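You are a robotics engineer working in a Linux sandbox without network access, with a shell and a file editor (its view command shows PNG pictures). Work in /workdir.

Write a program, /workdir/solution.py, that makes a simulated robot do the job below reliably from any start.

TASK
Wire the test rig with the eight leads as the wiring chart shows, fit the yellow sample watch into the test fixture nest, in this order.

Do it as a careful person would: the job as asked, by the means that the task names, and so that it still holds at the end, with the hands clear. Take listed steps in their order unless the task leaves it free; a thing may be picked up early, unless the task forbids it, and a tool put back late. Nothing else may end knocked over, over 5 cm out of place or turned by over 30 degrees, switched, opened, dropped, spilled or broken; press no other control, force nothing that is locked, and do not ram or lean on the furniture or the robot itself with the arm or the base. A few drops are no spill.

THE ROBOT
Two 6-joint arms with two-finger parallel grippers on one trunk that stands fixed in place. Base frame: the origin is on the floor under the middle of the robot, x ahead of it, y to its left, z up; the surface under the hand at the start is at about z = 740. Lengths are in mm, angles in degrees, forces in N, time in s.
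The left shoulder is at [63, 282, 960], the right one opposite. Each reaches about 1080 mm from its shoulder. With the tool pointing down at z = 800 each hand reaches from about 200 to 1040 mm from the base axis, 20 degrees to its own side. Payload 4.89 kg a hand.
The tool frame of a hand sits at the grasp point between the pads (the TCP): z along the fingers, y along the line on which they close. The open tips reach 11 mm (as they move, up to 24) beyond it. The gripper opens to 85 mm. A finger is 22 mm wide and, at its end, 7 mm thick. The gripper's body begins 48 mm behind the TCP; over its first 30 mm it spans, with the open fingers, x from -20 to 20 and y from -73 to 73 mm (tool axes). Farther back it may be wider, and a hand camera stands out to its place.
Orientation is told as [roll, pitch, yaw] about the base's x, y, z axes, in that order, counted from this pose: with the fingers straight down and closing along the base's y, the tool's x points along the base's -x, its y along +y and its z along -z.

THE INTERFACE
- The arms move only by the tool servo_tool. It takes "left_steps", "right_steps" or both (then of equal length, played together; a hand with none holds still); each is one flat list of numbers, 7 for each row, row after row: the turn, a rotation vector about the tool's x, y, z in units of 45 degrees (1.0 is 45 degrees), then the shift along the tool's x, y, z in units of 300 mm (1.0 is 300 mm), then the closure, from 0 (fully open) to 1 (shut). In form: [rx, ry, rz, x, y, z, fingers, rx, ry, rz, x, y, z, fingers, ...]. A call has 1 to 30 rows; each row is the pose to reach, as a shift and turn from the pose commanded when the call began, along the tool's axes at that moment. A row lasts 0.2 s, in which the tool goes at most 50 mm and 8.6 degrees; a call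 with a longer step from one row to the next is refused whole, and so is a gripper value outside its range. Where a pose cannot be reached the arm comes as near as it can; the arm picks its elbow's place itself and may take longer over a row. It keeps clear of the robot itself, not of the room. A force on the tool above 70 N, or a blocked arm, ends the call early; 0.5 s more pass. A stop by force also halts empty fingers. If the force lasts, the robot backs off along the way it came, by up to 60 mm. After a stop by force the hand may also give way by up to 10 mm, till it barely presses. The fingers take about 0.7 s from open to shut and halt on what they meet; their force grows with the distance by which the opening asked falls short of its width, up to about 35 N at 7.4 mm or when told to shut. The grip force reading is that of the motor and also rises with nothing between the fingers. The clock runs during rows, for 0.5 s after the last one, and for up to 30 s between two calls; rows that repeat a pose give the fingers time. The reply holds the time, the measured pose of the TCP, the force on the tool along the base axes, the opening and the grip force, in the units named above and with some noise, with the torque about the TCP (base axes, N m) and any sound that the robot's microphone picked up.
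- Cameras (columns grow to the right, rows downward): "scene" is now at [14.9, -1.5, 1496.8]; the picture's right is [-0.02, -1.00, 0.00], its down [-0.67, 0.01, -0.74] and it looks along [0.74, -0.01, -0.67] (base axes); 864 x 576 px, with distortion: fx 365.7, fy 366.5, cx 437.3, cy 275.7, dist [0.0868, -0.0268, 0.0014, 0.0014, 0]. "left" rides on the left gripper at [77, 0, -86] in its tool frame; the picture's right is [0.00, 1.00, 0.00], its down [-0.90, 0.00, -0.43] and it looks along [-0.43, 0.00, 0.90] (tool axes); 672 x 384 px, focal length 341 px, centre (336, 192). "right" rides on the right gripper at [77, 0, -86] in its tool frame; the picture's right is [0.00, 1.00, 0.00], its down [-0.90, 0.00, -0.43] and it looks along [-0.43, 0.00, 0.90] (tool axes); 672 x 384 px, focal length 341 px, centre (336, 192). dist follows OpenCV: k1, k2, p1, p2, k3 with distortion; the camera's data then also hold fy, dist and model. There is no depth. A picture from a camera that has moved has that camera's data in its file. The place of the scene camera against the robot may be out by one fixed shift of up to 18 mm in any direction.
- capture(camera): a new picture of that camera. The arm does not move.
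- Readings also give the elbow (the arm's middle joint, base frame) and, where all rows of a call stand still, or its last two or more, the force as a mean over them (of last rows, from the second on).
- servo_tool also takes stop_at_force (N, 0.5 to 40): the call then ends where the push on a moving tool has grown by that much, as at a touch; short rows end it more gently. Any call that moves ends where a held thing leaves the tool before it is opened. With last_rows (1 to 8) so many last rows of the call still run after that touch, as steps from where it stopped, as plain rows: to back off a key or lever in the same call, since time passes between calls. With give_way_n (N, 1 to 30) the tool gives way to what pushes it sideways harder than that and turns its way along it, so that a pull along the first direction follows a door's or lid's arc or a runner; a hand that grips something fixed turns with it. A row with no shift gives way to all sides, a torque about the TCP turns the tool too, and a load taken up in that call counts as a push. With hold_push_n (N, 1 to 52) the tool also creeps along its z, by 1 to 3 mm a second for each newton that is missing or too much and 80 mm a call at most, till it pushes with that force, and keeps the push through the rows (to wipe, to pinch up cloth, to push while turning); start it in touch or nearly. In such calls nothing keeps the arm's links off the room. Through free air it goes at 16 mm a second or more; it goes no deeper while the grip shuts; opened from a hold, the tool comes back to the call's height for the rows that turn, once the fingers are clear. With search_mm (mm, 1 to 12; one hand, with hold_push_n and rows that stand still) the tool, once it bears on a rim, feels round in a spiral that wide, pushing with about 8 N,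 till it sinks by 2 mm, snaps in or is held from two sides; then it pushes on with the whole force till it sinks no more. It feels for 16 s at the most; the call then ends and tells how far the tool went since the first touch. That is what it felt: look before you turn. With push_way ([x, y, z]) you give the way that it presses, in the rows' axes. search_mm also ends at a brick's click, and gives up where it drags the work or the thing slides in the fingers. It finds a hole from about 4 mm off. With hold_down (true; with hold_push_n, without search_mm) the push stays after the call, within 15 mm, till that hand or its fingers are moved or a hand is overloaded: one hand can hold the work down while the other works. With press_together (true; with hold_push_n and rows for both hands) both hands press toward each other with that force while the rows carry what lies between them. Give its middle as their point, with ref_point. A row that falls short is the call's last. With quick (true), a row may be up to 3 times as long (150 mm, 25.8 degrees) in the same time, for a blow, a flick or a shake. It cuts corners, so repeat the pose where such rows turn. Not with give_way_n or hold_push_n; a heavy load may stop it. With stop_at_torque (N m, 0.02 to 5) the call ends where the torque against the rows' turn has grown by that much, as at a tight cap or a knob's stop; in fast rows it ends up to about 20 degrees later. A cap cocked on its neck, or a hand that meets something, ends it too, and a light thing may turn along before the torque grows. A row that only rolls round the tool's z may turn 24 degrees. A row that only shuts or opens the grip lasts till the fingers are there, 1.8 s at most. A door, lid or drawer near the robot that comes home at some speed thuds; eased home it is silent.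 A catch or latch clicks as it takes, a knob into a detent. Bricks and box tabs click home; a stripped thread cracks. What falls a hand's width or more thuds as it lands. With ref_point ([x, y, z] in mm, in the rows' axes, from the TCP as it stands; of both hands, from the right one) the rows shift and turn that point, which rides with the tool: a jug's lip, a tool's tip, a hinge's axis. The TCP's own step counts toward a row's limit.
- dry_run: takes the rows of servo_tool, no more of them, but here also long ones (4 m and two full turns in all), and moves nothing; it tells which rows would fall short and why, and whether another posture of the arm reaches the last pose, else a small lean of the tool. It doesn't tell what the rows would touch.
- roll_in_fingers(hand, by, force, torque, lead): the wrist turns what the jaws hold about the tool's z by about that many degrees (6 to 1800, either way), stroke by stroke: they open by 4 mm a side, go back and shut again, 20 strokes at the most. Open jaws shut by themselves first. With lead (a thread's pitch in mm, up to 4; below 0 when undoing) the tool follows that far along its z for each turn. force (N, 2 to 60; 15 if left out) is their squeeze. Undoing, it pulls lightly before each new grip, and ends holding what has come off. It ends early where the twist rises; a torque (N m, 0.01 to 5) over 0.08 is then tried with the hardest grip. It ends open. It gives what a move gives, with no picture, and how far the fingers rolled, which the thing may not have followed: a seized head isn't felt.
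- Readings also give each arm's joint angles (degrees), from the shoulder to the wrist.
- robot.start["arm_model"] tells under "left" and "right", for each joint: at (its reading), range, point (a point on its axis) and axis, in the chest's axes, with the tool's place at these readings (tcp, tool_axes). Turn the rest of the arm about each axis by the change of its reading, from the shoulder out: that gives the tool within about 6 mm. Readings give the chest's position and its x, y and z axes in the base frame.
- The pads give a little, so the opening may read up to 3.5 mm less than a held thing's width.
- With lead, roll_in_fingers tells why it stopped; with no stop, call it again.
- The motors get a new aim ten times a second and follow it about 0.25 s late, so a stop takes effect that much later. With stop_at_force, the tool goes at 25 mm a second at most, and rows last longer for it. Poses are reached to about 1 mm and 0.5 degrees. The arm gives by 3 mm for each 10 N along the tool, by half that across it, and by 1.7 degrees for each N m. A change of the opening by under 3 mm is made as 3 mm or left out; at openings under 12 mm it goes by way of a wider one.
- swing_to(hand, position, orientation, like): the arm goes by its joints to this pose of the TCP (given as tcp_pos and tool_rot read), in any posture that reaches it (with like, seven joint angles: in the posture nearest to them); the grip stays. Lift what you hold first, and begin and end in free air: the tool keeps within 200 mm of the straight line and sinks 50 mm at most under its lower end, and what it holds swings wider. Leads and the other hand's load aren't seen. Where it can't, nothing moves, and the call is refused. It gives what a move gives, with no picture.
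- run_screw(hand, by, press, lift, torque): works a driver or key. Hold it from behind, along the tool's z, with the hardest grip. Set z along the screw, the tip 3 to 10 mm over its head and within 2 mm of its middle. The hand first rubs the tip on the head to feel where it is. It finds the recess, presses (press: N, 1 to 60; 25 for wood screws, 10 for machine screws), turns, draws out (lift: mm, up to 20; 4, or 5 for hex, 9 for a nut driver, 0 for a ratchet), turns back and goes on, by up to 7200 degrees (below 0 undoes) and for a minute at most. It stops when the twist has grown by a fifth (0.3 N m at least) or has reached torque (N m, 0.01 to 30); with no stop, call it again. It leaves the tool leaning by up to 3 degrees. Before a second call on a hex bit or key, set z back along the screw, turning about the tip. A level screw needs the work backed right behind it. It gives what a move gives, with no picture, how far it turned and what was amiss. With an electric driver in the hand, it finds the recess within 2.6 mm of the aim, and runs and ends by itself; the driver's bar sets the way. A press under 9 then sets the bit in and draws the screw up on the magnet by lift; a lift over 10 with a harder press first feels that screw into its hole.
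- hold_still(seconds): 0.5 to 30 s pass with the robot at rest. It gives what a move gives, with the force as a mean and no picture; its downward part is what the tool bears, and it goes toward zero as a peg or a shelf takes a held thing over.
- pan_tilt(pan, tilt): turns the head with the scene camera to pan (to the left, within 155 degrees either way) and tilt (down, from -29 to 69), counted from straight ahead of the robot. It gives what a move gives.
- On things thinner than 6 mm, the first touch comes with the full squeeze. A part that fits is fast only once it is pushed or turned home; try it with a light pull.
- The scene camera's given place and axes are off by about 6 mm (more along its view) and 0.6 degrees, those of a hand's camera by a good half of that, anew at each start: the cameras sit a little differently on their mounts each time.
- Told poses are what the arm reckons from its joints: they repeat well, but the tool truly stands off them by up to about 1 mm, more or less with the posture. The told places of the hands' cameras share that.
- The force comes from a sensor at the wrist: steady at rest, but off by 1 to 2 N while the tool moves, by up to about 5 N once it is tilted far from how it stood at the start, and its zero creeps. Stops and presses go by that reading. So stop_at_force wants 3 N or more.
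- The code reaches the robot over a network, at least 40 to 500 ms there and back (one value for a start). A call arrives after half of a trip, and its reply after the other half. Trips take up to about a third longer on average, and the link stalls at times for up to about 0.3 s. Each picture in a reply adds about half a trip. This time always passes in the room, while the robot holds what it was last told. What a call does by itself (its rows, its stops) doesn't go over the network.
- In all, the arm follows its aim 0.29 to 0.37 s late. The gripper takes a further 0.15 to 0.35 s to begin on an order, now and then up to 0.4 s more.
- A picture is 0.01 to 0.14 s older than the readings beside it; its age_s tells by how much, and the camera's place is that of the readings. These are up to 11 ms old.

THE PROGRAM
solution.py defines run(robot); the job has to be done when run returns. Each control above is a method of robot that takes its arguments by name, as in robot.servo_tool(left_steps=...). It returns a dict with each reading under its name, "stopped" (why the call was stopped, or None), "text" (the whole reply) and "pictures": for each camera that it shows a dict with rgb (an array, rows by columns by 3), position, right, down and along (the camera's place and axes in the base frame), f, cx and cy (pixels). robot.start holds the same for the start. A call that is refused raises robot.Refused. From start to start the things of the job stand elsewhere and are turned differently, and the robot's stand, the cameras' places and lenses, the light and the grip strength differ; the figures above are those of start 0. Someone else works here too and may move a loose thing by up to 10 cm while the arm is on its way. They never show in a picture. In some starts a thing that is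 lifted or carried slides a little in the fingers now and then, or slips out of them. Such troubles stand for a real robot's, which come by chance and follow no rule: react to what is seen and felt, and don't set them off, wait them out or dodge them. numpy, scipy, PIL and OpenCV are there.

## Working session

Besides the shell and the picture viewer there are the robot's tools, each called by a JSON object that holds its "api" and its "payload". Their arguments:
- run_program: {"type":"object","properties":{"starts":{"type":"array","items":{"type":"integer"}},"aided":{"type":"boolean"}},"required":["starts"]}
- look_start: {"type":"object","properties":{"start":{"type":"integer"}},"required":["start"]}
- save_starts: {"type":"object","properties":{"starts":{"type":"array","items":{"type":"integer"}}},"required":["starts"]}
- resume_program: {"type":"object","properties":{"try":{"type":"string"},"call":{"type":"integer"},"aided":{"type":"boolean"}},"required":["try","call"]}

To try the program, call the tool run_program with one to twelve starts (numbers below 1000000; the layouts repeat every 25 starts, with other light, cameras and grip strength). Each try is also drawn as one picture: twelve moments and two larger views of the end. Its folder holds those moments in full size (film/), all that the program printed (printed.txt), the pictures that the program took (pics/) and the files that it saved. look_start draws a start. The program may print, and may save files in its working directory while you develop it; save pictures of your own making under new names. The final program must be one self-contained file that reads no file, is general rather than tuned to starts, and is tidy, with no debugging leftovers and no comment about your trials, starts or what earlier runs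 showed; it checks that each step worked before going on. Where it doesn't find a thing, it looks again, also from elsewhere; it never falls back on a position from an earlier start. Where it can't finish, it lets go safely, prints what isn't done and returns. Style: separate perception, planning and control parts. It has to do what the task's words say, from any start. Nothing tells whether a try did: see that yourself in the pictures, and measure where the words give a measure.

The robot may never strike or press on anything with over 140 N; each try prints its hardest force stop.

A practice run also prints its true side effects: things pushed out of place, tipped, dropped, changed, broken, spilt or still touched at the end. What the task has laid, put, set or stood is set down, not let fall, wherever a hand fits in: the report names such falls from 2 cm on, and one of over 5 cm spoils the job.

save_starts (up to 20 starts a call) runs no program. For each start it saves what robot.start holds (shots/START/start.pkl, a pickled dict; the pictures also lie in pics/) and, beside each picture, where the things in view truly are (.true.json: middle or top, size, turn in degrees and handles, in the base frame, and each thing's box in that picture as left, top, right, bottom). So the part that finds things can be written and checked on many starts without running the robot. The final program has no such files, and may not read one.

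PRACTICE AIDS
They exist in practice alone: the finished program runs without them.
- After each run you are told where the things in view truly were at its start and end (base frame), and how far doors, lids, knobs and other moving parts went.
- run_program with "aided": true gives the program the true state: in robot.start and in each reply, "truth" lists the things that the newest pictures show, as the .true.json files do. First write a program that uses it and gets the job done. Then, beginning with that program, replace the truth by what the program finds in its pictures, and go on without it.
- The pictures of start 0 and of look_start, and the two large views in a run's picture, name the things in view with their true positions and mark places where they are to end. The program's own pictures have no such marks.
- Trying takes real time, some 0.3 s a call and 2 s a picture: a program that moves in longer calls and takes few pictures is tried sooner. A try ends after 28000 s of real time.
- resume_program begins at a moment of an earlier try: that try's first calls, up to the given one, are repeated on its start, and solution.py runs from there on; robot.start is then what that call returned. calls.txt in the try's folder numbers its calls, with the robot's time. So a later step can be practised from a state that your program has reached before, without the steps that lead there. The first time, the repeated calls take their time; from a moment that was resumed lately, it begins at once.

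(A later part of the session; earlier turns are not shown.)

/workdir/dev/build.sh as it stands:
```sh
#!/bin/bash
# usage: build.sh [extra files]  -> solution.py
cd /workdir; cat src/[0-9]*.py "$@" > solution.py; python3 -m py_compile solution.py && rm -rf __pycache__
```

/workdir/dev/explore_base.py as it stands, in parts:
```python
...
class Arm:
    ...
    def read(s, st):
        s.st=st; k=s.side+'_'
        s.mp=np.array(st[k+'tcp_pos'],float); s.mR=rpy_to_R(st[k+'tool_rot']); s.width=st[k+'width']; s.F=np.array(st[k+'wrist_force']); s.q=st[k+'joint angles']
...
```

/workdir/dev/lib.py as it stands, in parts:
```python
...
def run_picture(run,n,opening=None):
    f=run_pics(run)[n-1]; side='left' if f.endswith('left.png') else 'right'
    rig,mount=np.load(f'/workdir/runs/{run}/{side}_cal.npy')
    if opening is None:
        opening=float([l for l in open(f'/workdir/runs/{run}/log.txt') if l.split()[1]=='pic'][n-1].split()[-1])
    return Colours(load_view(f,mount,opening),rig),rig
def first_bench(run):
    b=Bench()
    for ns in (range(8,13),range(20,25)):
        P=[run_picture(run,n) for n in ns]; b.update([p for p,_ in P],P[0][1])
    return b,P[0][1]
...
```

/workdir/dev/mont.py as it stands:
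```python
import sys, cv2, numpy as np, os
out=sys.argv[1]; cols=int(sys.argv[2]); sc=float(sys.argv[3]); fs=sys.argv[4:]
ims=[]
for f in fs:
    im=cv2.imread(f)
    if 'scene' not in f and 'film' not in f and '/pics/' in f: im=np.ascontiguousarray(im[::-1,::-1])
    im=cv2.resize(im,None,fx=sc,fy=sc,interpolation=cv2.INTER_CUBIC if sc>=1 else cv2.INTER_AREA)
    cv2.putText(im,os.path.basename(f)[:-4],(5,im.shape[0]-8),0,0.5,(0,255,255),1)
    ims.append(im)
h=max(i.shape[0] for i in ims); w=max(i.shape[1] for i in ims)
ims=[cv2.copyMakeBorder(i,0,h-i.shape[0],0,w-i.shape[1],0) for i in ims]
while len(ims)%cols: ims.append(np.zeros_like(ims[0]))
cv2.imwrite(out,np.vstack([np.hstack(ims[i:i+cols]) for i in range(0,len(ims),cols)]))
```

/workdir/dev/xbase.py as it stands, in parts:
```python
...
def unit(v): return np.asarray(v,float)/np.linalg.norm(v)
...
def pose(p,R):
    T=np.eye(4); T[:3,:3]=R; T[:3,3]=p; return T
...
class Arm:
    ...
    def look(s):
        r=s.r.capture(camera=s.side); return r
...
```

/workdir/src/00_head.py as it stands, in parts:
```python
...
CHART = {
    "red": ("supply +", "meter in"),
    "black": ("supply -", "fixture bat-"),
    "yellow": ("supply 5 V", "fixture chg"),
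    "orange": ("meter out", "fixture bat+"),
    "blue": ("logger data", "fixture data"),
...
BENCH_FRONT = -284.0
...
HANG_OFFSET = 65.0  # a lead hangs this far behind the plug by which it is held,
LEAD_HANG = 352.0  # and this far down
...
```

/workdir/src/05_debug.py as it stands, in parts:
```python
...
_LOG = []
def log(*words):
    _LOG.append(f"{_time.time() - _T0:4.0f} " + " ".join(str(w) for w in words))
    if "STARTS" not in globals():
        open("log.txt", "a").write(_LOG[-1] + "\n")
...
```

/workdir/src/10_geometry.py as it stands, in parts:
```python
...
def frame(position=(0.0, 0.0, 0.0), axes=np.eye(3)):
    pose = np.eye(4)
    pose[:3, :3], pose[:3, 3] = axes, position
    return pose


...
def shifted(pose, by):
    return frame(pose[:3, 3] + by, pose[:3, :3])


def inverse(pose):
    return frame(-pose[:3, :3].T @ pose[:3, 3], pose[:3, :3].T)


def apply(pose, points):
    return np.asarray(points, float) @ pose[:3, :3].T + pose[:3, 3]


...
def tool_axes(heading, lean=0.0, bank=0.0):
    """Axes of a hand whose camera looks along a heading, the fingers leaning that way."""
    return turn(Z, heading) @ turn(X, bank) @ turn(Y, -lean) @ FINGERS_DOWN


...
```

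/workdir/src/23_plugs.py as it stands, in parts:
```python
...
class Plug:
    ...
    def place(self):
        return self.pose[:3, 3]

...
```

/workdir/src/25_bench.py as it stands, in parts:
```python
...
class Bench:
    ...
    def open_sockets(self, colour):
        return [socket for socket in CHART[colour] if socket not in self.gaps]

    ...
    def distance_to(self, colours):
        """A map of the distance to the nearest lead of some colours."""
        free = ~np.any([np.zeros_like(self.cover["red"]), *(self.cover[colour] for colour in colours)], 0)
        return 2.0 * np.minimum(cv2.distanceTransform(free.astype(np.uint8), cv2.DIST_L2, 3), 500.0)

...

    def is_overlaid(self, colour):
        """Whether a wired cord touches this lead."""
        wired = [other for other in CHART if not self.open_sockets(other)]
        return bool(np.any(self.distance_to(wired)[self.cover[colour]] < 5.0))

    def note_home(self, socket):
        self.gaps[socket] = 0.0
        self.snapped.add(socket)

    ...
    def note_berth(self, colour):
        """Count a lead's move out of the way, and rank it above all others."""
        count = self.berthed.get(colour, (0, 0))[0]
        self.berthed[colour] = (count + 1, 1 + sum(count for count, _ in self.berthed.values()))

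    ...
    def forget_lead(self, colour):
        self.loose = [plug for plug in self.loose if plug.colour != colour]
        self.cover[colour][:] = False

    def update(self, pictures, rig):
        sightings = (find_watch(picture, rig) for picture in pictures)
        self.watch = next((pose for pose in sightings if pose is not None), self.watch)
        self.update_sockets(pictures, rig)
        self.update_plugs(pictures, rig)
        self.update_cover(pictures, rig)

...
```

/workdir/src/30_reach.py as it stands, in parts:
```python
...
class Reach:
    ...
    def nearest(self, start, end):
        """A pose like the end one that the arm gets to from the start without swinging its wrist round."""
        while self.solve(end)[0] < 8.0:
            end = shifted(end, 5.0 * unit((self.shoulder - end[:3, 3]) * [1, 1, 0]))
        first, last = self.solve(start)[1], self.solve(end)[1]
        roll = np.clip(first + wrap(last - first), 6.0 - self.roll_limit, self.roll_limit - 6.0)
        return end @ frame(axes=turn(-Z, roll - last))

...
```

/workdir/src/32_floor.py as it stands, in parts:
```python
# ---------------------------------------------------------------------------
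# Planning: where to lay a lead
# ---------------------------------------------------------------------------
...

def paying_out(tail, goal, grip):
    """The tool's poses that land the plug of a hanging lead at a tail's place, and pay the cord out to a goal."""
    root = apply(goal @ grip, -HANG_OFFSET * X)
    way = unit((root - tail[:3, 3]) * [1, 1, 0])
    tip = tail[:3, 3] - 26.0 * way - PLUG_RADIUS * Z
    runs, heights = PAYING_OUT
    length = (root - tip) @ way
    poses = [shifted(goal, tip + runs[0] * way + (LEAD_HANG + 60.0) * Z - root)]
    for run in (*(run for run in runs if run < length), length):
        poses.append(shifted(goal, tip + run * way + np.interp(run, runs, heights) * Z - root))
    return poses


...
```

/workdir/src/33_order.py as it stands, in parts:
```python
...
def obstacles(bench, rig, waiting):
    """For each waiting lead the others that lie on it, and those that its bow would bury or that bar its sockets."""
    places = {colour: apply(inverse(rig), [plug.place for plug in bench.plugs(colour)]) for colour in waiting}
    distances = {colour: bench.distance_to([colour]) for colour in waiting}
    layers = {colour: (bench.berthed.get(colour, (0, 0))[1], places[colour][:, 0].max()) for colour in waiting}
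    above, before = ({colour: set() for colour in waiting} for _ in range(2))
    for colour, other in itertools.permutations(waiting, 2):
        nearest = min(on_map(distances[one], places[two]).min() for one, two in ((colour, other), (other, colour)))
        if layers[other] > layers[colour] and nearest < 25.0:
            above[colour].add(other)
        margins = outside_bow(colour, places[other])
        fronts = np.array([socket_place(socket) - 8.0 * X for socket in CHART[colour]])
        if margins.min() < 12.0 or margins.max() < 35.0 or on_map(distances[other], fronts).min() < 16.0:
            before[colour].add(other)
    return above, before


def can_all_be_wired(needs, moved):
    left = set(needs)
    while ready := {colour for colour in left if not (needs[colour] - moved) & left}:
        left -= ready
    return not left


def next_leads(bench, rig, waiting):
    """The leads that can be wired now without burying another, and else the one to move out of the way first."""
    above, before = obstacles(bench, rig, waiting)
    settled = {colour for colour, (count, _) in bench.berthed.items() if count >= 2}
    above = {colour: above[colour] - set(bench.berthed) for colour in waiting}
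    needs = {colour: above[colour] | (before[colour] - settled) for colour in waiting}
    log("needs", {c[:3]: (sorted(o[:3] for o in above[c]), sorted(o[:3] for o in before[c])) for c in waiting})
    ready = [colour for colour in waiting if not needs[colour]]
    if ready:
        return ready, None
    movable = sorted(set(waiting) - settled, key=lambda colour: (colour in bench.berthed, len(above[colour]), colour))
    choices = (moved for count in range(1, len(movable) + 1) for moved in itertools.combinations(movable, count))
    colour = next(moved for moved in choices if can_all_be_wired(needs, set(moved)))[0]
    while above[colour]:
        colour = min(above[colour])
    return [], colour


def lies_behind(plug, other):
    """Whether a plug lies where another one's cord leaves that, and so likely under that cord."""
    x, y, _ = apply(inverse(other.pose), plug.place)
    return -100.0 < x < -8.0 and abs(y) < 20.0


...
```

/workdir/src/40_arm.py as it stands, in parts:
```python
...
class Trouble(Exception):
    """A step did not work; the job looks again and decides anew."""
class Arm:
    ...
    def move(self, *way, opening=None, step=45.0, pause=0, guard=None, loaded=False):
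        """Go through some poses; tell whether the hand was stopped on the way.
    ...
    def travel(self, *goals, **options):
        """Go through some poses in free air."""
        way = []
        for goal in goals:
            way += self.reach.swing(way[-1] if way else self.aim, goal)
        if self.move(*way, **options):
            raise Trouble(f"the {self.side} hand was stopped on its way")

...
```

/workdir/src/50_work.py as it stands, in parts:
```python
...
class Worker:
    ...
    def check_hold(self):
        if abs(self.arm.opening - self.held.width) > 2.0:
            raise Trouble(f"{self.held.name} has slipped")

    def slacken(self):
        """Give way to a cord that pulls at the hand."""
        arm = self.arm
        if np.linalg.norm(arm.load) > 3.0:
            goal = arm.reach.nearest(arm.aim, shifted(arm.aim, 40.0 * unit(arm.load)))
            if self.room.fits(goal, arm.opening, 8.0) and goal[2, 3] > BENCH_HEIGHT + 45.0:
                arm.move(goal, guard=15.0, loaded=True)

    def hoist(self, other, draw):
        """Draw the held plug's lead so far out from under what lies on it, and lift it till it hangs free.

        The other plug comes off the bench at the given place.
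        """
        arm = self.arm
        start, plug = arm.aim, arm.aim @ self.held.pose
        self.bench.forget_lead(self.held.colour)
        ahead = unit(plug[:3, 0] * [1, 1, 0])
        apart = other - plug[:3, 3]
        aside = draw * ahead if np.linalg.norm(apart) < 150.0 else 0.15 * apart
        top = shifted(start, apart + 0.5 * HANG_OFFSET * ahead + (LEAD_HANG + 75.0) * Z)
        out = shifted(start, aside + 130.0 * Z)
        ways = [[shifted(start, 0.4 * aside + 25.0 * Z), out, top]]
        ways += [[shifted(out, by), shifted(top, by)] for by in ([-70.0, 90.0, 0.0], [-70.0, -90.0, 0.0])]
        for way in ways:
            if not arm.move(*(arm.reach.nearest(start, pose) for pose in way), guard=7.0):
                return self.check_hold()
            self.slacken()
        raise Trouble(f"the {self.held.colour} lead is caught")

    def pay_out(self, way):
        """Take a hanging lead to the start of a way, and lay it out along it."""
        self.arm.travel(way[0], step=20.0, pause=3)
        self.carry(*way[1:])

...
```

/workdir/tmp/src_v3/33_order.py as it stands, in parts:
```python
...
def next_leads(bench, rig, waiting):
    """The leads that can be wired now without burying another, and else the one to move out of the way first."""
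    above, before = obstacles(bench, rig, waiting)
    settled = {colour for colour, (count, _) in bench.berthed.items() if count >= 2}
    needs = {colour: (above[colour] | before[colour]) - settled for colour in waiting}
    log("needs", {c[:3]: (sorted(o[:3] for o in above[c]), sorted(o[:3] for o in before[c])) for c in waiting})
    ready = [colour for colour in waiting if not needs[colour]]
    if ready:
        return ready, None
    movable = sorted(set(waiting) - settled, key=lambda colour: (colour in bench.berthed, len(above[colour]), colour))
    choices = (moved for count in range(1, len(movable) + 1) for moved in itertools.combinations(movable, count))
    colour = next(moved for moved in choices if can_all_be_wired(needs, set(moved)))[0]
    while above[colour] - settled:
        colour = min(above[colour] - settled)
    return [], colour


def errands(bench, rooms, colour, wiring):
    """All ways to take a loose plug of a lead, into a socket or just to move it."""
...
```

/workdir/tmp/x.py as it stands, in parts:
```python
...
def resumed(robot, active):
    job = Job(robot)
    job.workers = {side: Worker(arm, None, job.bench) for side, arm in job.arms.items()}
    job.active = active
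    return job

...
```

```bash
cd /workdir; cat src/05_debug.py dev/lib.py; cat dev/sum.py
```

```text
import time as _time
_T0 = _time.time()
np.set_printoptions(suppress=True, precision=1, linewidth=200)
_LOG = []
def log(*words):
    _LOG.append(f"{_time.time() - _T0:4.0f} " + " ".join(str(w) for w in words))
    if "STARTS" not in globals():
        open("log.txt", "a").write(_LOG[-1] + "\n")
OBSERVE = False
_COVERS = []
def log_cover(bench):
    col = dict(red=(0,0,220),black=(0,0,0),yellow=(0,220,230),orange=(0,130,255),blue=(220,80,0),white=(255,255,255),green=(0,160,0),purple=(170,0,140))
    im = np.full(bench.cover["red"].shape + (3,), 150, np.uint8)
    for c in col: im[bench.cover[c]] = col[c]
    im = np.ascontiguousarray(im[::-1, ::-1]); im[0] = 60
    cv2.putText(im, str(sum(" pic " in l for l in _LOG)), (3, 132), 0, .5, (0, 0, 0), 1)
    _COVERS.append(im)
    cv2.imwrite("covers.png", np.vstack(_COVERS))
import sys, json, glob, os, pickle, time
import numpy as np, cv2
np.set_printoptions(suppress=True, precision=2, linewidth=200)
exec(''.join(open(f).read() for f in sorted(glob.glob('/workdir/src/[0-9]*.py'))))
CAM_IN_TOOL=frame(CAMERA_PLACE,np.column_stack([[0,1,0],[-0.9028,0,-0.4301],[-0.4301,0,0.9028]]))
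def load_view(path,mount=np.eye(4),opening=85):
    path=path.replace('.png','')
    d=json.load(open(path+'.json')); d['rgb']=cv2.imread(path+'.png')[:,:,::-1]
    told=frame(d['position'],np.column_stack([d['right'],d['down'],d['along']]))
    v=View(d,mount,told@inverse(CAM_IN_TOOL),opening); v.path=path; return v
def save(path,rgb,scale=1):
    im=np.clip(rgb,0,255).astype(np.uint8)
    if im.ndim==3: im=im[:,:,::-1]
    if scale!=1: im=cv2.resize(im,None,fx=scale,fy=scale,interpolation=cv2.INTER_CUBIC if scale>1 else cv2.INTER_AREA)
    cv2.imwrite(path,im)
def tile(ims,cols):
    ims=[i if i.ndim==3 else np.dstack([i]*3) for i in ims]
    h=max(i.shape[0] for i in ims); w=max(i.shape[1] for i in ims)
    ims=[np.pad(i,((0,h-i.shape[0]),(0,w-i.shape[1]),(0,0))) for i in ims]
    while len(ims)%cols: ims.append(ims[0]*0)
    return np.vstack([np.hstack(ims[i:i+cols]) for i in range(0,len(ims),cols)])
STARTS=[1,2,3,4,5,6,7,8,9,10,11,25]
def load_start(s,run='007'):
    d=f'/workdir/runs/{run}_start{s}'
    log=pickle.load(open(glob.glob(d+'/**/log.pkl',recursive=True)[0],'rb'))
    out={'truth':log['truth']}
    for side in ('left','right'):
        rig,mount=log[side]
        fs=sorted(glob.glob(f'{d}/pics/*_{side}.png'))
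        V=[load_view(f,mount) for f in fs]
        out[side]=dict(rig=rig,mount=mount,start=V[0],cal=V[1:8],over=V[8:11],close=V[11:])
    return out
def true_plugs(D):
    out=[]
    for t in D['truth']:
        c=t['name'].split()[0]; h=t['yaw']-90
        out.append(Plug(c,frame(np.array(t['centre'])-(2 if PIN[c]>10 else 0)*(turn(Z,h)@X),turn(Z,h)),1))
    return out
def run_pics(run):
    return sorted((f for f in glob.glob(f'/workdir/runs/{run}/pics/*.png') if '/000_' not in f),key=lambda f:int(f.split('/')[-1].split('_')[0]))
def run_picture(run,n,opening=None):
    f=run_pics(run)[n-1]; side='left' if f.endswith('left.png') else 'right'
    rig,mount=np.load(f'/workdir/runs/{run}/{side}_cal.npy')
    if opening is None:
        opening=float([l for l in open(f'/workdir/runs/{run}/log.txt') if l.split()[1]=='pic'][n-1].split()[-1])
    return Colours(load_view(f,mount,opening),rig),rig
def first_bench(run):
    b=Bench()
    for ns in (range(8,13),range(20,25)):
        P=[run_picture(run,n) for n in ns]; b.update([p for p,_ in P],P[0][1])
    return b,P[0][1]
def top_view(run,ns,scale=1.0,ys=(500,-500),xs=(10,-280)):
    best=None
    for n in ns:
        p,rig=run_picture(run,n)
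        cells=apply(rig,grid(np.arange(xs[0],xs[1],-1/scale),np.arange(ys[0],ys[1],-1/scale),[2-SOCKET_HEIGHT])[:,:,0])
        d=np.where(p.view.sees(cells),np.linalg.norm(cells-p.view.eye,axis=-1),np.inf); im=p.view.sample(p.view.rgb,cells)
        if best is None: best,out=d,im
        else: out[d<best]=im[d<best]; best=np.minimum(best,d)
    return out
import sys,glob,re
run=sys.argv[1]
for d in sorted(glob.glob(f'/workdir/runs/{run}_start*'),key=lambda d:int(d.split('start')[1])):
    L=[l.rstrip() for l in open(d+'/log.txt')]
    ev=[]; n=0; cur=''; nb=0
    for l in L:
        t=l.split(None,1)[1]
        if t.startswith('pic'): n+=1
        if t.startswith('PLUG'): cur=t.split()[1]+'>'+t.split('->')[1].strip()
        if t.startswith('berth'): nb+=1
        if t.startswith(('TROUBLE','RESEAT','REWORK','drawn')) or 'thud' in t or 'left the tool' in t: ev.append(f'[{n}] '+t[:70])
        if t.startswith('poke') and not t.startswith('poke (0.0, 0.0)'): ev.append(f'[{n}] {cur} '+t[:30])
        if t.startswith('push') and not t.startswith('push 0.0'): ev.append(f'[{n}] {cur} '+t[:42])
        if t.startswith('watch set') and '(0.0, 0.0)' not in t: ev.append(f'[{n}] '+t[:60])
        if t.startswith('held'):
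            m=re.search(r'slide (\S+) pitch (\S+) (\S+)',t)
            if abs(float(m[1]))>2.5 or abs(float(m[2]))>3.5 or float(m[3])<0.13: ev.append(f'[{n}] {cur} {m[0]}')
    print(d.split('/')[-1],n,'pics',nb,'berths',open(d+'/printed.txt').read().strip().splitlines()[-1][:40])
    for e in ev[:int(sys.argv[2]) if len(sys.argv)>2 else 14]: print('    ',e)
```

```bash
cd /workdir; for r in 033_start3005 033_start3023; do awk '/ pic /{n++} {print n,$0}' runs/$r/log.txt | grep -B12 -A6 -E "STOP.* 10[67][0-9]\.[0-9]? *\]" | cut -c1-250; echo; done; cat src/30_reach.py
```

```text
134 2161 seating fixture clk 0.88 1.0
134 2165 survey right gre(699,-398,167) gre(709,-355,167) pur(673,-98,177) pur(675,-54,177) gaps {} 12
134 2165 needs {'gre': ([], []), 'pur': ([], [])}
134 2166 PLUG purple [674.6 -54.  747.1] 177 -> tester in right 0.0
134 2174   astray [1.4 0.4 1.9] [-0.4  0.2  0. ]
135 2174   pic r [630.5 -51.1 825. ] 44.8
135 2175  seen [673.8 -53.9 747.1] 177 0.98 moved [-0.8  0.1 -0. ]
135 2175  grasp Grasp(twist=0.0, lean=10.0, along=-3.0, opening=24.0, shallow=False, direct=True, cost=0.0) False []
136 2177   pic r [680.1 -54.4 806.9] 23.9
136 2177  fit [-0.2  0.  -1. ] height -1.0 pitch 1.0 0.96
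136 2181  down True tips -0.4 [-0.4  0.  -1.3]
136 2182  width 14.1 [0. 0. 0.]
136 2224   STOP stopped in row 10 (right hand): the force on the tool changed by as much as was asked; the [ 617.6  -77.5 1074.9] [-0.4 -0.1 -2.8]
136 2268  tail to [693.6 -98.9 747.1] 116 0.01
137 2332   pic r [ 845.5 -359.8  789.9] 14.1
137 2332  held [-3.   0.  20.6] slide -0.8 pitch 5.5 0.29
137 2341  poke (0.0, 0.0) depth 4.9 load [-4.3 -0.7  1.3] off [-0.8 -0.1]
137 2344    heard: snap
137 2344  push 0.0 gap -0.5 load [-12.3  -1.4   1.9] off [-0.9  0.2]

72 1007 survey left ora(661,200,-170) ora(670,157,-169) blu(787,-266,171) blu(780,-309,169) whi(672,-37,-165) whi(683,-80,-165) gre(757,-427,-171) gre(750,-384,-171) pur(720,-159,160) pur(705,-200,160) gaps {} 6
72 1007 needs {'ora': ([], []), 'blu': ([], ['pur']), 'whi': ([], ['pur']), 'gre': ([], ['blu']), 'pur': ([], ['blu', 'gre'])}
72 1008 PLUG orange [661.1 200.  746.9] -170 -> fixture bat+ left 0.0
72 1016   astray [-1.9  0.1  1.2] [0.  0.  1.1]
73 1017   pic l [614.4 192.  824.1] 45.3
73 1017  seen [660.9 199.7 746.9] -170 0.98 moved [-0.2 -0.3  0. ]
73 1017  grasp Grasp(twist=0.0, lean=10.0, along=-3.0, opening=24.0, shallow=False, direct=True, cost=0.0) False []
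74 1019   pic l [666.8 200.8 806.2] 24.0
74 1019  fit [0.1 0.1 0.3] height 0.3 pitch -0.4 0.93
74 1022   STOP stopped in row 11 (left hand): the force on the tool changed by as much as was asked; the  [667.8 200.8 765.5] [-0.5 -0.3  1.5]
74 1023  down True tips -0.0 [0.6 0.3 0.1]
74 1025  width 14.1 [0. 0. 0.]
74 1065   STOP stopped in row 10 (left hand): the force on the tool changed by as much as was asked; the  [ 611.7  164.1 1075.7] [-0.9 -0.7 -4. ]
74 1108  tail to [694.  371.8 746.7] 116 0.01
75 1174   pic l [850.  111.  789.8] 14.1
75 1174  held [-3.6  0.  20.6] slide -0.2 pitch 2.5 0.33
75 1185  poke (0.0, 0.0) depth 3.9 load [-8.6  1.6  1.1] off [0.3 0.4]
75 1188    heard: snap
75 1188  push 0.0 gap 1.1 load [-15.7   2.7   3.3] off [0.2 0.3]


# ---------------------------------------------------------------------------
# Planning: what an arm can reach
# ---------------------------------------------------------------------------

class Reach:
    """The closed-form part of an arm's kinematics: spare length and wrist roll."""

    def __init__(self, model, chest):
        points, axes = np.array(model["point"]), np.array(model["axis"])
        tcp, along = np.array(model["tcp"]), np.array(model["tool_axes"])[2]
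        across = axes[1]

        def in_plane(vector):
            return np.linalg.norm(vector - across * (vector @ across))

        self.shoulder = np.array([*points[0][:2], points[1][2]]) + chest
        self.length = in_plane(points[3] - points[1]) + in_plane(points[4] - points[3])
        self.hand = (tcp - points[5]) @ along
        wrist = tcp - self.hand * along
        self.wrist = in_plane(wrist - points[4])
        self.offset = (wrist - points[0]) @ across
        self.roll_limit = model["range"][6][1] - 1.5

    def solve(self, pose):
        """The length that the arm has to spare at a pose, and its last joint's angle."""
        along = pose[:3, 2]
        wrist = pose[:3, 3] - self.hand * along - self.shoulder
        bearing = np.arctan2(wrist[1], wrist[0]) - np.arcsin(self.offset / np.hypot(*wrist[:2]))
        across = np.array([-np.sin(bearing), np.cos(bearing), 0.0])
        ahead = unit(np.cross(along, across))
        spare = self.length - np.linalg.norm(wrist - self.offset * across - self.wrist * ahead)
        roll = np.degrees(np.arctan2(-pose[:3, 1] @ ahead, pose[:3, 1] @ np.cross(ahead, along)))
        return float(spare), float(roll)

    def allows(self, pose, spare=8.0):
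        length, roll = self.solve(pose)
        return length >= spare and abs(roll) <= self.roll_limit

    def nearest(self, start, end):
        """A pose like the end one that the arm gets to from the start without swinging its wrist round."""
        while self.solve(end)[0] < 8.0:
            end = shifted(end, 5.0 * unit((self.shoulder - end[:3, 3]) * [1, 1, 0]))
        first, last = self.solve(start)[1], self.solve(end)[1]
        roll = np.clip(first + wrap(last - first), 6.0 - self.roll_limit, self.roll_limit - 6.0)
        return end @ frame(axes=turn(-Z, roll - last))

    def swing(self, start, end):
        """Poses from one to the other that roll the wrist the way its joint allows."""
        first, last = self.solve(start)[1], self.solve(end)[1]
        count = int(max(np.ceil(abs(last - first) / 15), np.ceil(np.linalg.norm((end - start)[:3, 3]) / 80), 1))
        poses = []
        for share in np.linspace(0, 1, count + 1)[1:-1]:
            blend = start + share * (end - start)
            along = unit(blend[:3, 2])
            across = unit(np.cross(X, along))
            pose = frame(blend[:3, 3], np.column_stack([np.cross(across, along), across, along]))
            poses.append(pose @ frame(axes=turn(-Z, first + share * (last - first) - self.solve(pose)[1])))
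        return poses + [end]
```

```bash
cd /workdir; cp -r src tmp/src_v2; python3 - <<'E'
import re
p='src/25_bench.py'; s=open(p).read()
old=s[s.index('    def is_overlaid'):s.index('    def note_home')]
new='''    def touches(self, colour, others):
        return bool(np.any(self.distance_to(others)[self.cover[colour]] < 5.0))

    def is_overlaid(self, colour):
        """Whether a wired cord touches this lead."""
        return self.touches(colour, [other for other in CHART if not self.open_sockets(other)])

'''
open(p,'w').write(s.replace(old,new))
p='src/33_order.py'; s=open(p).read()
s=s.replace('''        if layers[other] > layers[colour] and nearest < 25.0:
''','''        crossing = bench.touches(colour, [other]) if other in bench.berthed else nearest < 25.0
        if crossing and layers[other] > layers[colour]:
''')
old=s[s.index('    above = {colour: above[colour] - set'):s.index('def lies_behind')]
new='''    needs = {colour: (above[colour] | before[colour]) - settled for colour in waiting}
    log("needs", {c[:3]: (sorted(o[:3] for o in above[c]), sorted(o[:3] for o in before[c])) for c in waiting})
    ready = [colour for colour in waiting if not needs[colour]]
    if ready:
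        return [colour for colour in ready if not above[colour]] or ready, None
    movable = sorted(set(waiting) - settled, key=lambda colour: (colour in bench.berthed, len(above[colour]), colour))
    choices = (moved for count in range(1, len(movable) + 1) for moved in itertools.combinations(movable, count))
    colour = next(moved for moved in choices if can_all_be_wired(needs, set(moved)))[0]
    while above[colour] - settled:
        colour = min(above[colour] - settled)
    return [], colour


'''
open(p,'w').write(s.replace(old,new))
E
cat dev/mk_resume.py; ls runs/033_start3023/pics | grep -v json | sort -n | sed -n 74,80p; awk '$1>=300 && $1<=325' runs/033_start3023/calls.txt; python3 dev/sum.py 033 0
```

```text
# usage: mk_resume.py RUN body.py -> tmp/x.py with the calibration of that run built in
import sys, numpy as np
run=sys.argv[1]
cal={s:np.load(f'/workdir/runs/{run}/{s}_cal.npy').tolist() for s in ('left','right')}
open('/workdir/tmp/x.py','w').write(f'''
CAL = {cal}
Worker.calibrated = lambda self, rig: tuple(np.array(CAL[self.arm.side]))
def resumed(robot, active):
    job = Job(robot)
    job.workers = {{side: Worker(arm, None, job.bench) for side, arm in job.arms.items()}}
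    job.active = active
    return job
'''+open(sys.argv[2]).read())
288_left.png
291_left.png
294_left.png
296_left.png
312_left.png
321_left.png
323_left.png
300 780.6 s servo_tool
301 780.8 s capture
302 782.7 s servo_tool
303 783.9 s servo_tool
304 785.8 s servo_tool
305 787.4 s servo_tool
306 788.9 s servo_tool
307 790.1 s servo_tool
308 791.5 s servo_tool
309 795.8 s servo_tool
310 799.8 s servo_tool
311 800.0 s capture
312 802.4 s servo_tool
313 802.5 s capture
314 804.9 s servo_tool
315 805.1 s capture
316 807.5 s servo_tool
317 807.6 s capture
318 810.0 s servo_tool
319 810.2 s capture
320 817.4 s servo_tool
321 824.0 s servo_tool
322 824.2 s capture
323 826.1 s servo_tool
324 826.3 s capture
325 827.8 s servo_tool
033_start3002 182 pics 2 berths All eight leads are wired and the watch 
033_start3003 172 pics 1 berths Not done: supply -; fixture bat-; its ne
033_start3004 175 pics 1 berths All eight leads are wired and the watch 
033_start3005 182 pics 2 berths All eight leads are wired and the watch 
033_start3007 175 pics 1 berths All eight leads are wired and the watch 
033_start3008 188 pics 1 berths All eight leads are wired and the watch 
033_start3009 168 pics 0 berths All eight leads are wired and the watch 
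033_start3010 182 pics 1 berths All eight leads are wired and the watch 
033_start3011 175 pics 1 berths All eight leads are wired and the watch 
033_start3012 183 pics 1 berths All eight leads are wired and the watch 
033_start3019 168 pics 0 berths All eight leads are wired and the watch 
033_start3023 196 pics 3 berths All eight leads are wired and the watch 
```

```bash
cd /workdir; awk '/capture/{n++} n==74{print}' runs/033_start3023/calls.txt; echo; awk '/capture/{n++} n==129{print}' runs/033_start3003/calls.txt
```

```text
257 633.4 s capture
258 634.8 s servo_tool
259 636.0 s servo_tool
260 639.2 s servo_tool
261 640.3 s servo_tool
262 641.9 s servo_tool
263 643.5 s servo_tool
264 658.2 s servo_tool
265 660.6 s servo_tool
266 680.9 s servo_tool
267 686.8 s servo_tool
268 708.0 s servo_tool
269 710.1 s servo_tool
270 711.6 s servo_tool

481 1176.8 s capture
482 1178.1 s servo_tool
483 1179.2 s servo_tool
484 1182.4 s servo_tool
485 1183.4 s servo_tool
486 1184.7 s servo_tool
487 1186.2 s servo_tool
488 1201.0 s servo_tool
489 1203.3 s servo_tool
490 1223.7 s servo_tool
491 1229.9 s servo_tool
492 1251.0 s servo_tool
493 1252.8 s servo_tool
494 1254.1 s servo_tool
```

```bash
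cd /workdir; cat > tmp/body.py <<'E'
def run(robot):
    job = resumed(robot, "left")
    robot.capture(camera="scene")
    a = job.arms["right"]
    l = job.arms["left"]
    r = robot.hold_still(seconds=1.0); l.read(r); print(l.pose[:3,3], l.force, r["left_joint angles"])
    a.travel(frame([560.0, -100.0, 900.0], tool_axes(70.0, 55.0, 0.0)), pause=2)
    a.look()
    l.look()
E
python3 dev/mk_resume.py 033_start3023 tmp/body.py && ./dev/build.sh tmp/x.py; grep -n "def tool_axes" -A6 src/*.py
```

```text
src/10_geometry.py:58:def tool_axes(heading, lean=0.0, bank=0.0):
src/10_geometry.py-59-    """Axes of a hand whose camera looks along a heading, the fingers leaning that way."""
src/10_geometry.py-60-    return turn(Z, heading) @ turn(X, bank) @ turn(Y, -lean) @ FINGERS_DOWN
src/10_geometry.py-61-
src/10_geometry.py-62-
src/10_geometry.py-63-def grid(*ranges):
src/10_geometry.py-64-    return np.stack(np.meshgrid(*ranges, indexing="ij"), -1)
```

{"api": "resume_program", "payload": {"try": "033_start3023", "call": 264}}

```text
start 3023: the program ran to its end; ended at 665 s after 5 calls; force stops 0; side effects: ts orange lead a is still touched; picture: runs/034_start3023/film.png
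truly, at the start (base frame, mm): red lead middle [863.0, 227.0, 743.0]; red plug middle [794.0, 237.0, 747.0], turned -111.0 degrees; red plug middle [778.0, 196.0, 747.0], turned -111.0 degrees; black lead middle [819.0, 44.0, 743.0]; black plug middle [715.0, 74.0, 747.0], turned -95.0 degrees; black plug middle [711.0, 30.0, 747.0], turned -95.0 degrees; yellow lead middle [772.0, 359.0, 743.0]; yellow plug middle [662.0, 363.0, 747.0], turned -77.0 degrees; yellow plug middle [672.0, 320.0, 747.0], turned -77.0 degrees; orange lead middle [768.0, 165.0, 743.0]; orange plug middle [662.0, 200.0, 747.0], turned -79.0 degrees; orange plug middle [670.0, 157.0, 747.0], turned -79.0 degrees; blue lead middle [870.0, -307.0, 784.0]; blue plug middle [785.0, -266.0, 747.0], turned -100.0 degrees; blue plug middle [778.0, -310.0, 747.0], turned -100.0 degrees; white lead middle [781.0, -30.0, 743.0]
truly, at the end (base frame, mm): red lead middle [797.0, 281.0, 754.0]; red plug middle [886.0, 221.0, 770.0], turned 90.0 degrees; red plug middle [886.0, 372.0, 770.0], turned 91.0 degrees; black lead middle [807.0, 201.0, 755.0]; black plug middle [886.0, 69.0, 770.0], turned 89.0 degrees; black plug middle [886.0, 330.0, 770.0], turned 90.0 degrees; yellow lead middle [807.0, 158.0, 758.0]; yellow plug middle [886.0, 27.0, 770.0], turned 90.0 degrees; yellow plug middle [886.0, 288.0, 770.0], turned 90.0 degrees; orange lead middle [621.0, 161.0, 885.0]; orange plug middle [605.0, 163.0, 1056.0], turned -80.0 degrees; orange plug middle [603.0, 153.0, 689.0], turned 50.0 degrees; blue lead middle [870.0, -307.0, 784.0]; white lead middle [781.0, -30.0, 743.0]; white plug middle [670.0, -38.0, 747.0], turned -75.0 degrees; white plug middle [682.0, -80.0, 747.0], turned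 -75.0 degrees
[ 611.4  163.8 1076.2] [-1.3 -0.2 -3.5] [10.8, 19.2, 0.0, 75.3, 85.0, 86.6, -159.2]
```

```bash
cd /workdir; ls runs/034_start3023/pics runs/034_start3023/film; python3 dev/mont.py tmp/m.png 2 1.0 $(ls runs/034_start3023/pics/*.png | tail -3)
```

```text
runs/034_start3023/film:
00_0s.png
01_26s.png
02_56s.png
03_74s.png
04_112s.png
05_175s.png
06_222s.png
07_282s.png
08_390s.png
09_458s.png
10_585s.png
11_665s.png

runs/034_start3023/pics:
306_scene.json
306_scene.png
309_right.json
309_right.png
310_left.json
310_left.png
```

View /workdir/tmp/m.png

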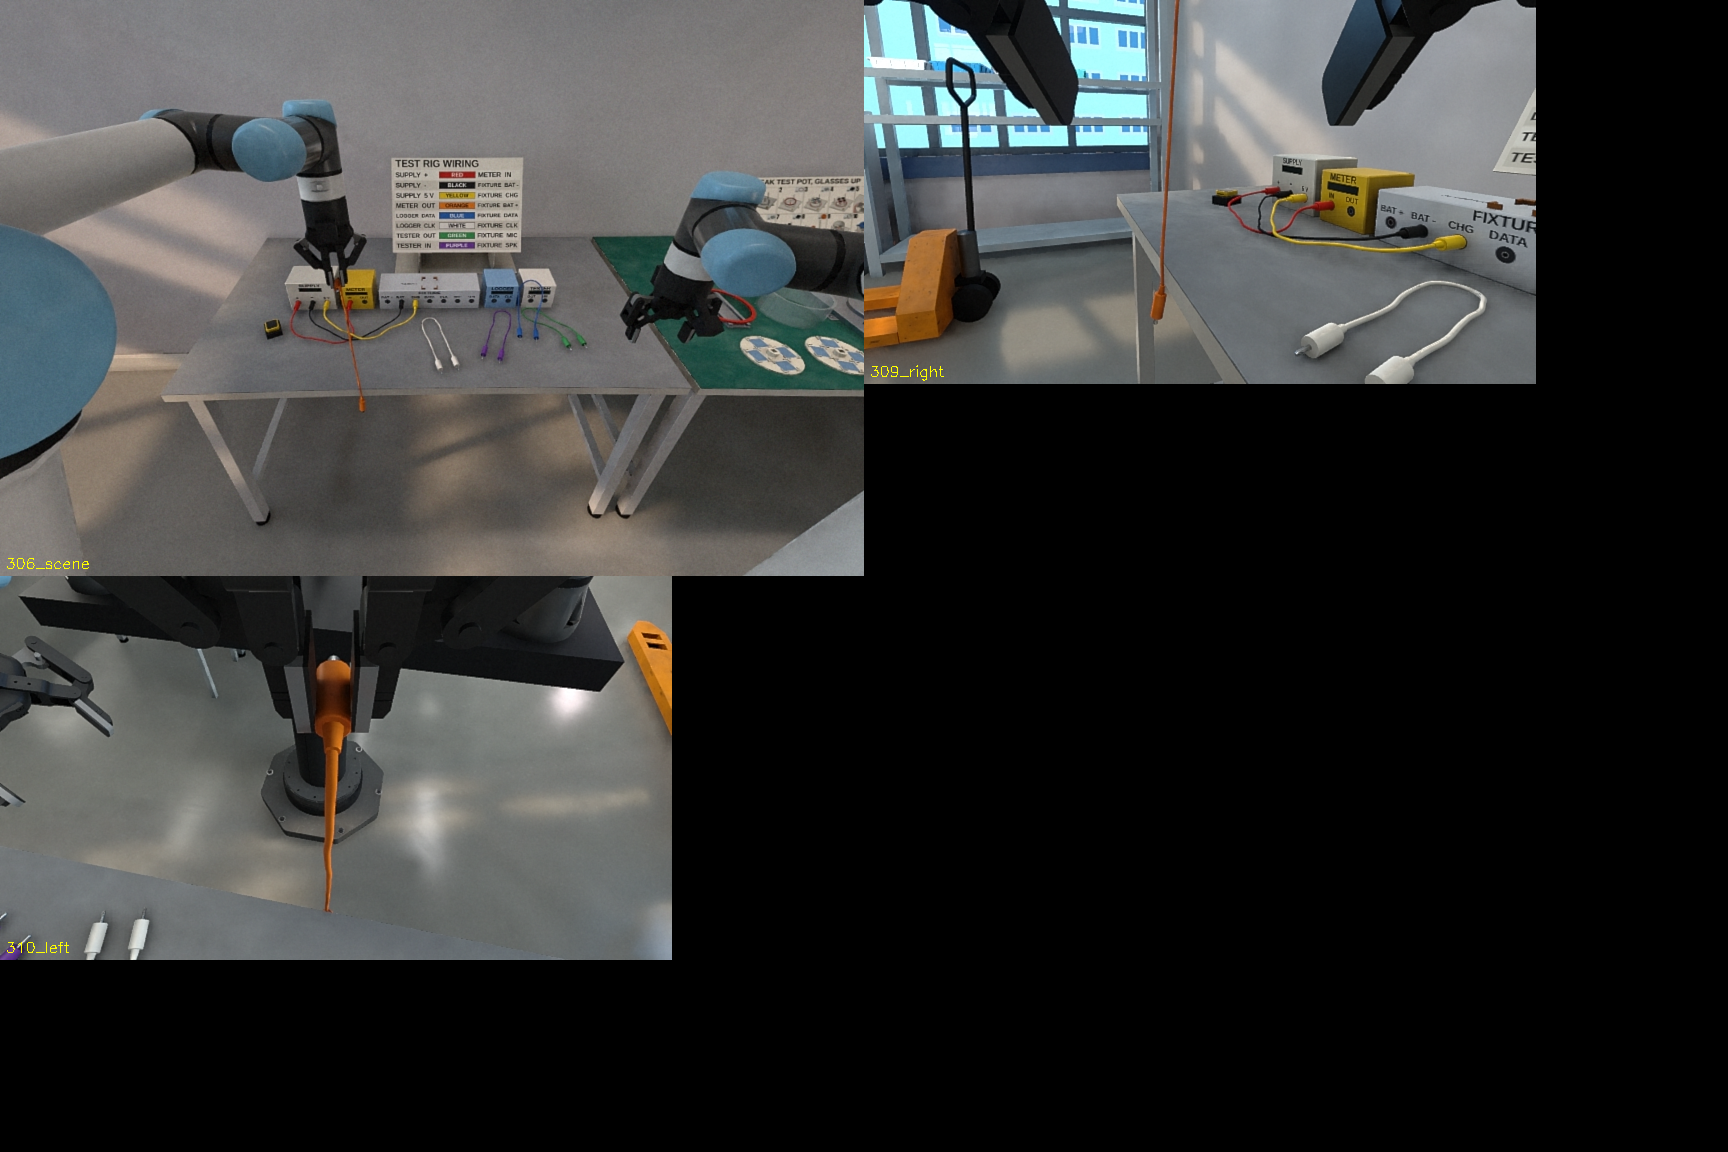

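```bash
cd /workdir; python3 - <<'E'
p='src/50_work.py'; s=open(p).read()
old=s[s.index('    def hoist'):s.index('    def pay_out')]
new='''    def hoist(self, other, draw):
        """Draw the held plug's lead so far out from under what lies on it, and lift it till it hangs free.

        The other plug comes off the bench at the given place.
        """
        arm, start = self.arm, self.arm.aim
        self.bench.forget_lead(self.held.colour)
        for way in plan_hoist(self.rig, start, self.held.pose, other, draw):
            if not arm.move(*(arm.reach.nearest(start, pose) for pose in way), guard=7.0):
                return self.check_hold()
            self.slacken()
        raise Trouble(f"the {self.held.colour} lead is caught")

'''
open(p,'w').write(s.replace(old,new))
p='src/32_floor.py'; s=open(p).read()
new='''def plan_hoist(rig, tool, grip, other, draw):
    """The tool's way that lifts a lead, and two more for when it is caught; no plug is drawn off the bench."""
    plug = tool @ grip
    ahead, apart = unit(plug[:3, 0] * [1, 1, 0]), other - plug[:3, 3]
    room = apply(inverse(rig), [plug[:3, 3], other])[:, 0].min() - BENCH_FRONT - 8.0
    draw = np.clip(room / max(-ahead[0], 0.01), 0.0, draw)
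    log(" draw", round(draw), "room", round(room))
    aside = draw * ahead if np.linalg.norm(apart) < 150.0 else 0.15 * apart
    out = shifted(tool, aside + 130.0 * Z)
    top = shifted(tool, apart + 0.5 * HANG_OFFSET * ahead + (LEAD_HANG + 75.0) * Z)
    return [[shifted(tool, 0.4 * aside + 25.0 * Z), out, top],
            *([shifted(out, by), shifted(top, by)] for by in ([-70.0, 90.0, 0.0], [-70.0, -90.0, 0.0]))]


def paying_out('''
s=s.replace('def paying_out(',new).replace('# Planning: where to lay a lead','# Planning: how to lift a lead and where to lay it')
open(p,'w').write(s)
E
python3 dev/final.py; ./dev/build.sh
cat > tmp/t.py <<'E'
exec(open('/workdir/dev/lib.py').read())
run='033_start3003'
b,rig=first_bench(run)
def upd(ns):
    P=[run_picture(run,n) for n in ns]; b.update([p for p,_ in P],P[0][1])
upd(range(52,57)); b.forget_lead('black'); b.note_berth('black'); upd(range(59,64))
w=[c for c in CHART if len(b.open_sockets(c))==2]; print(next_leads(b,rig,w)); print(_LOG[-1])
upd(range(75,80)); upd(range(123,128))
w=[c for c in CHART if len(b.open_sockets(c))==2]; print(next_leads(b,rig,w)); print(_LOG[-1])
E
python3 tmp/t.py
```

```text
2202 lines []
(['orange', 'white'], None)
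  32 needs {'red': ([], ['ora']), 'bla': ([], ['red']), 'yel': ([], ['red']), 'ora': ([], []), 'blu': (['bla'], []), 'whi': ([], [])}
(['black'], None)
  41 needs {'bla': ([], []), 'blu': (['bla'], [])}
```

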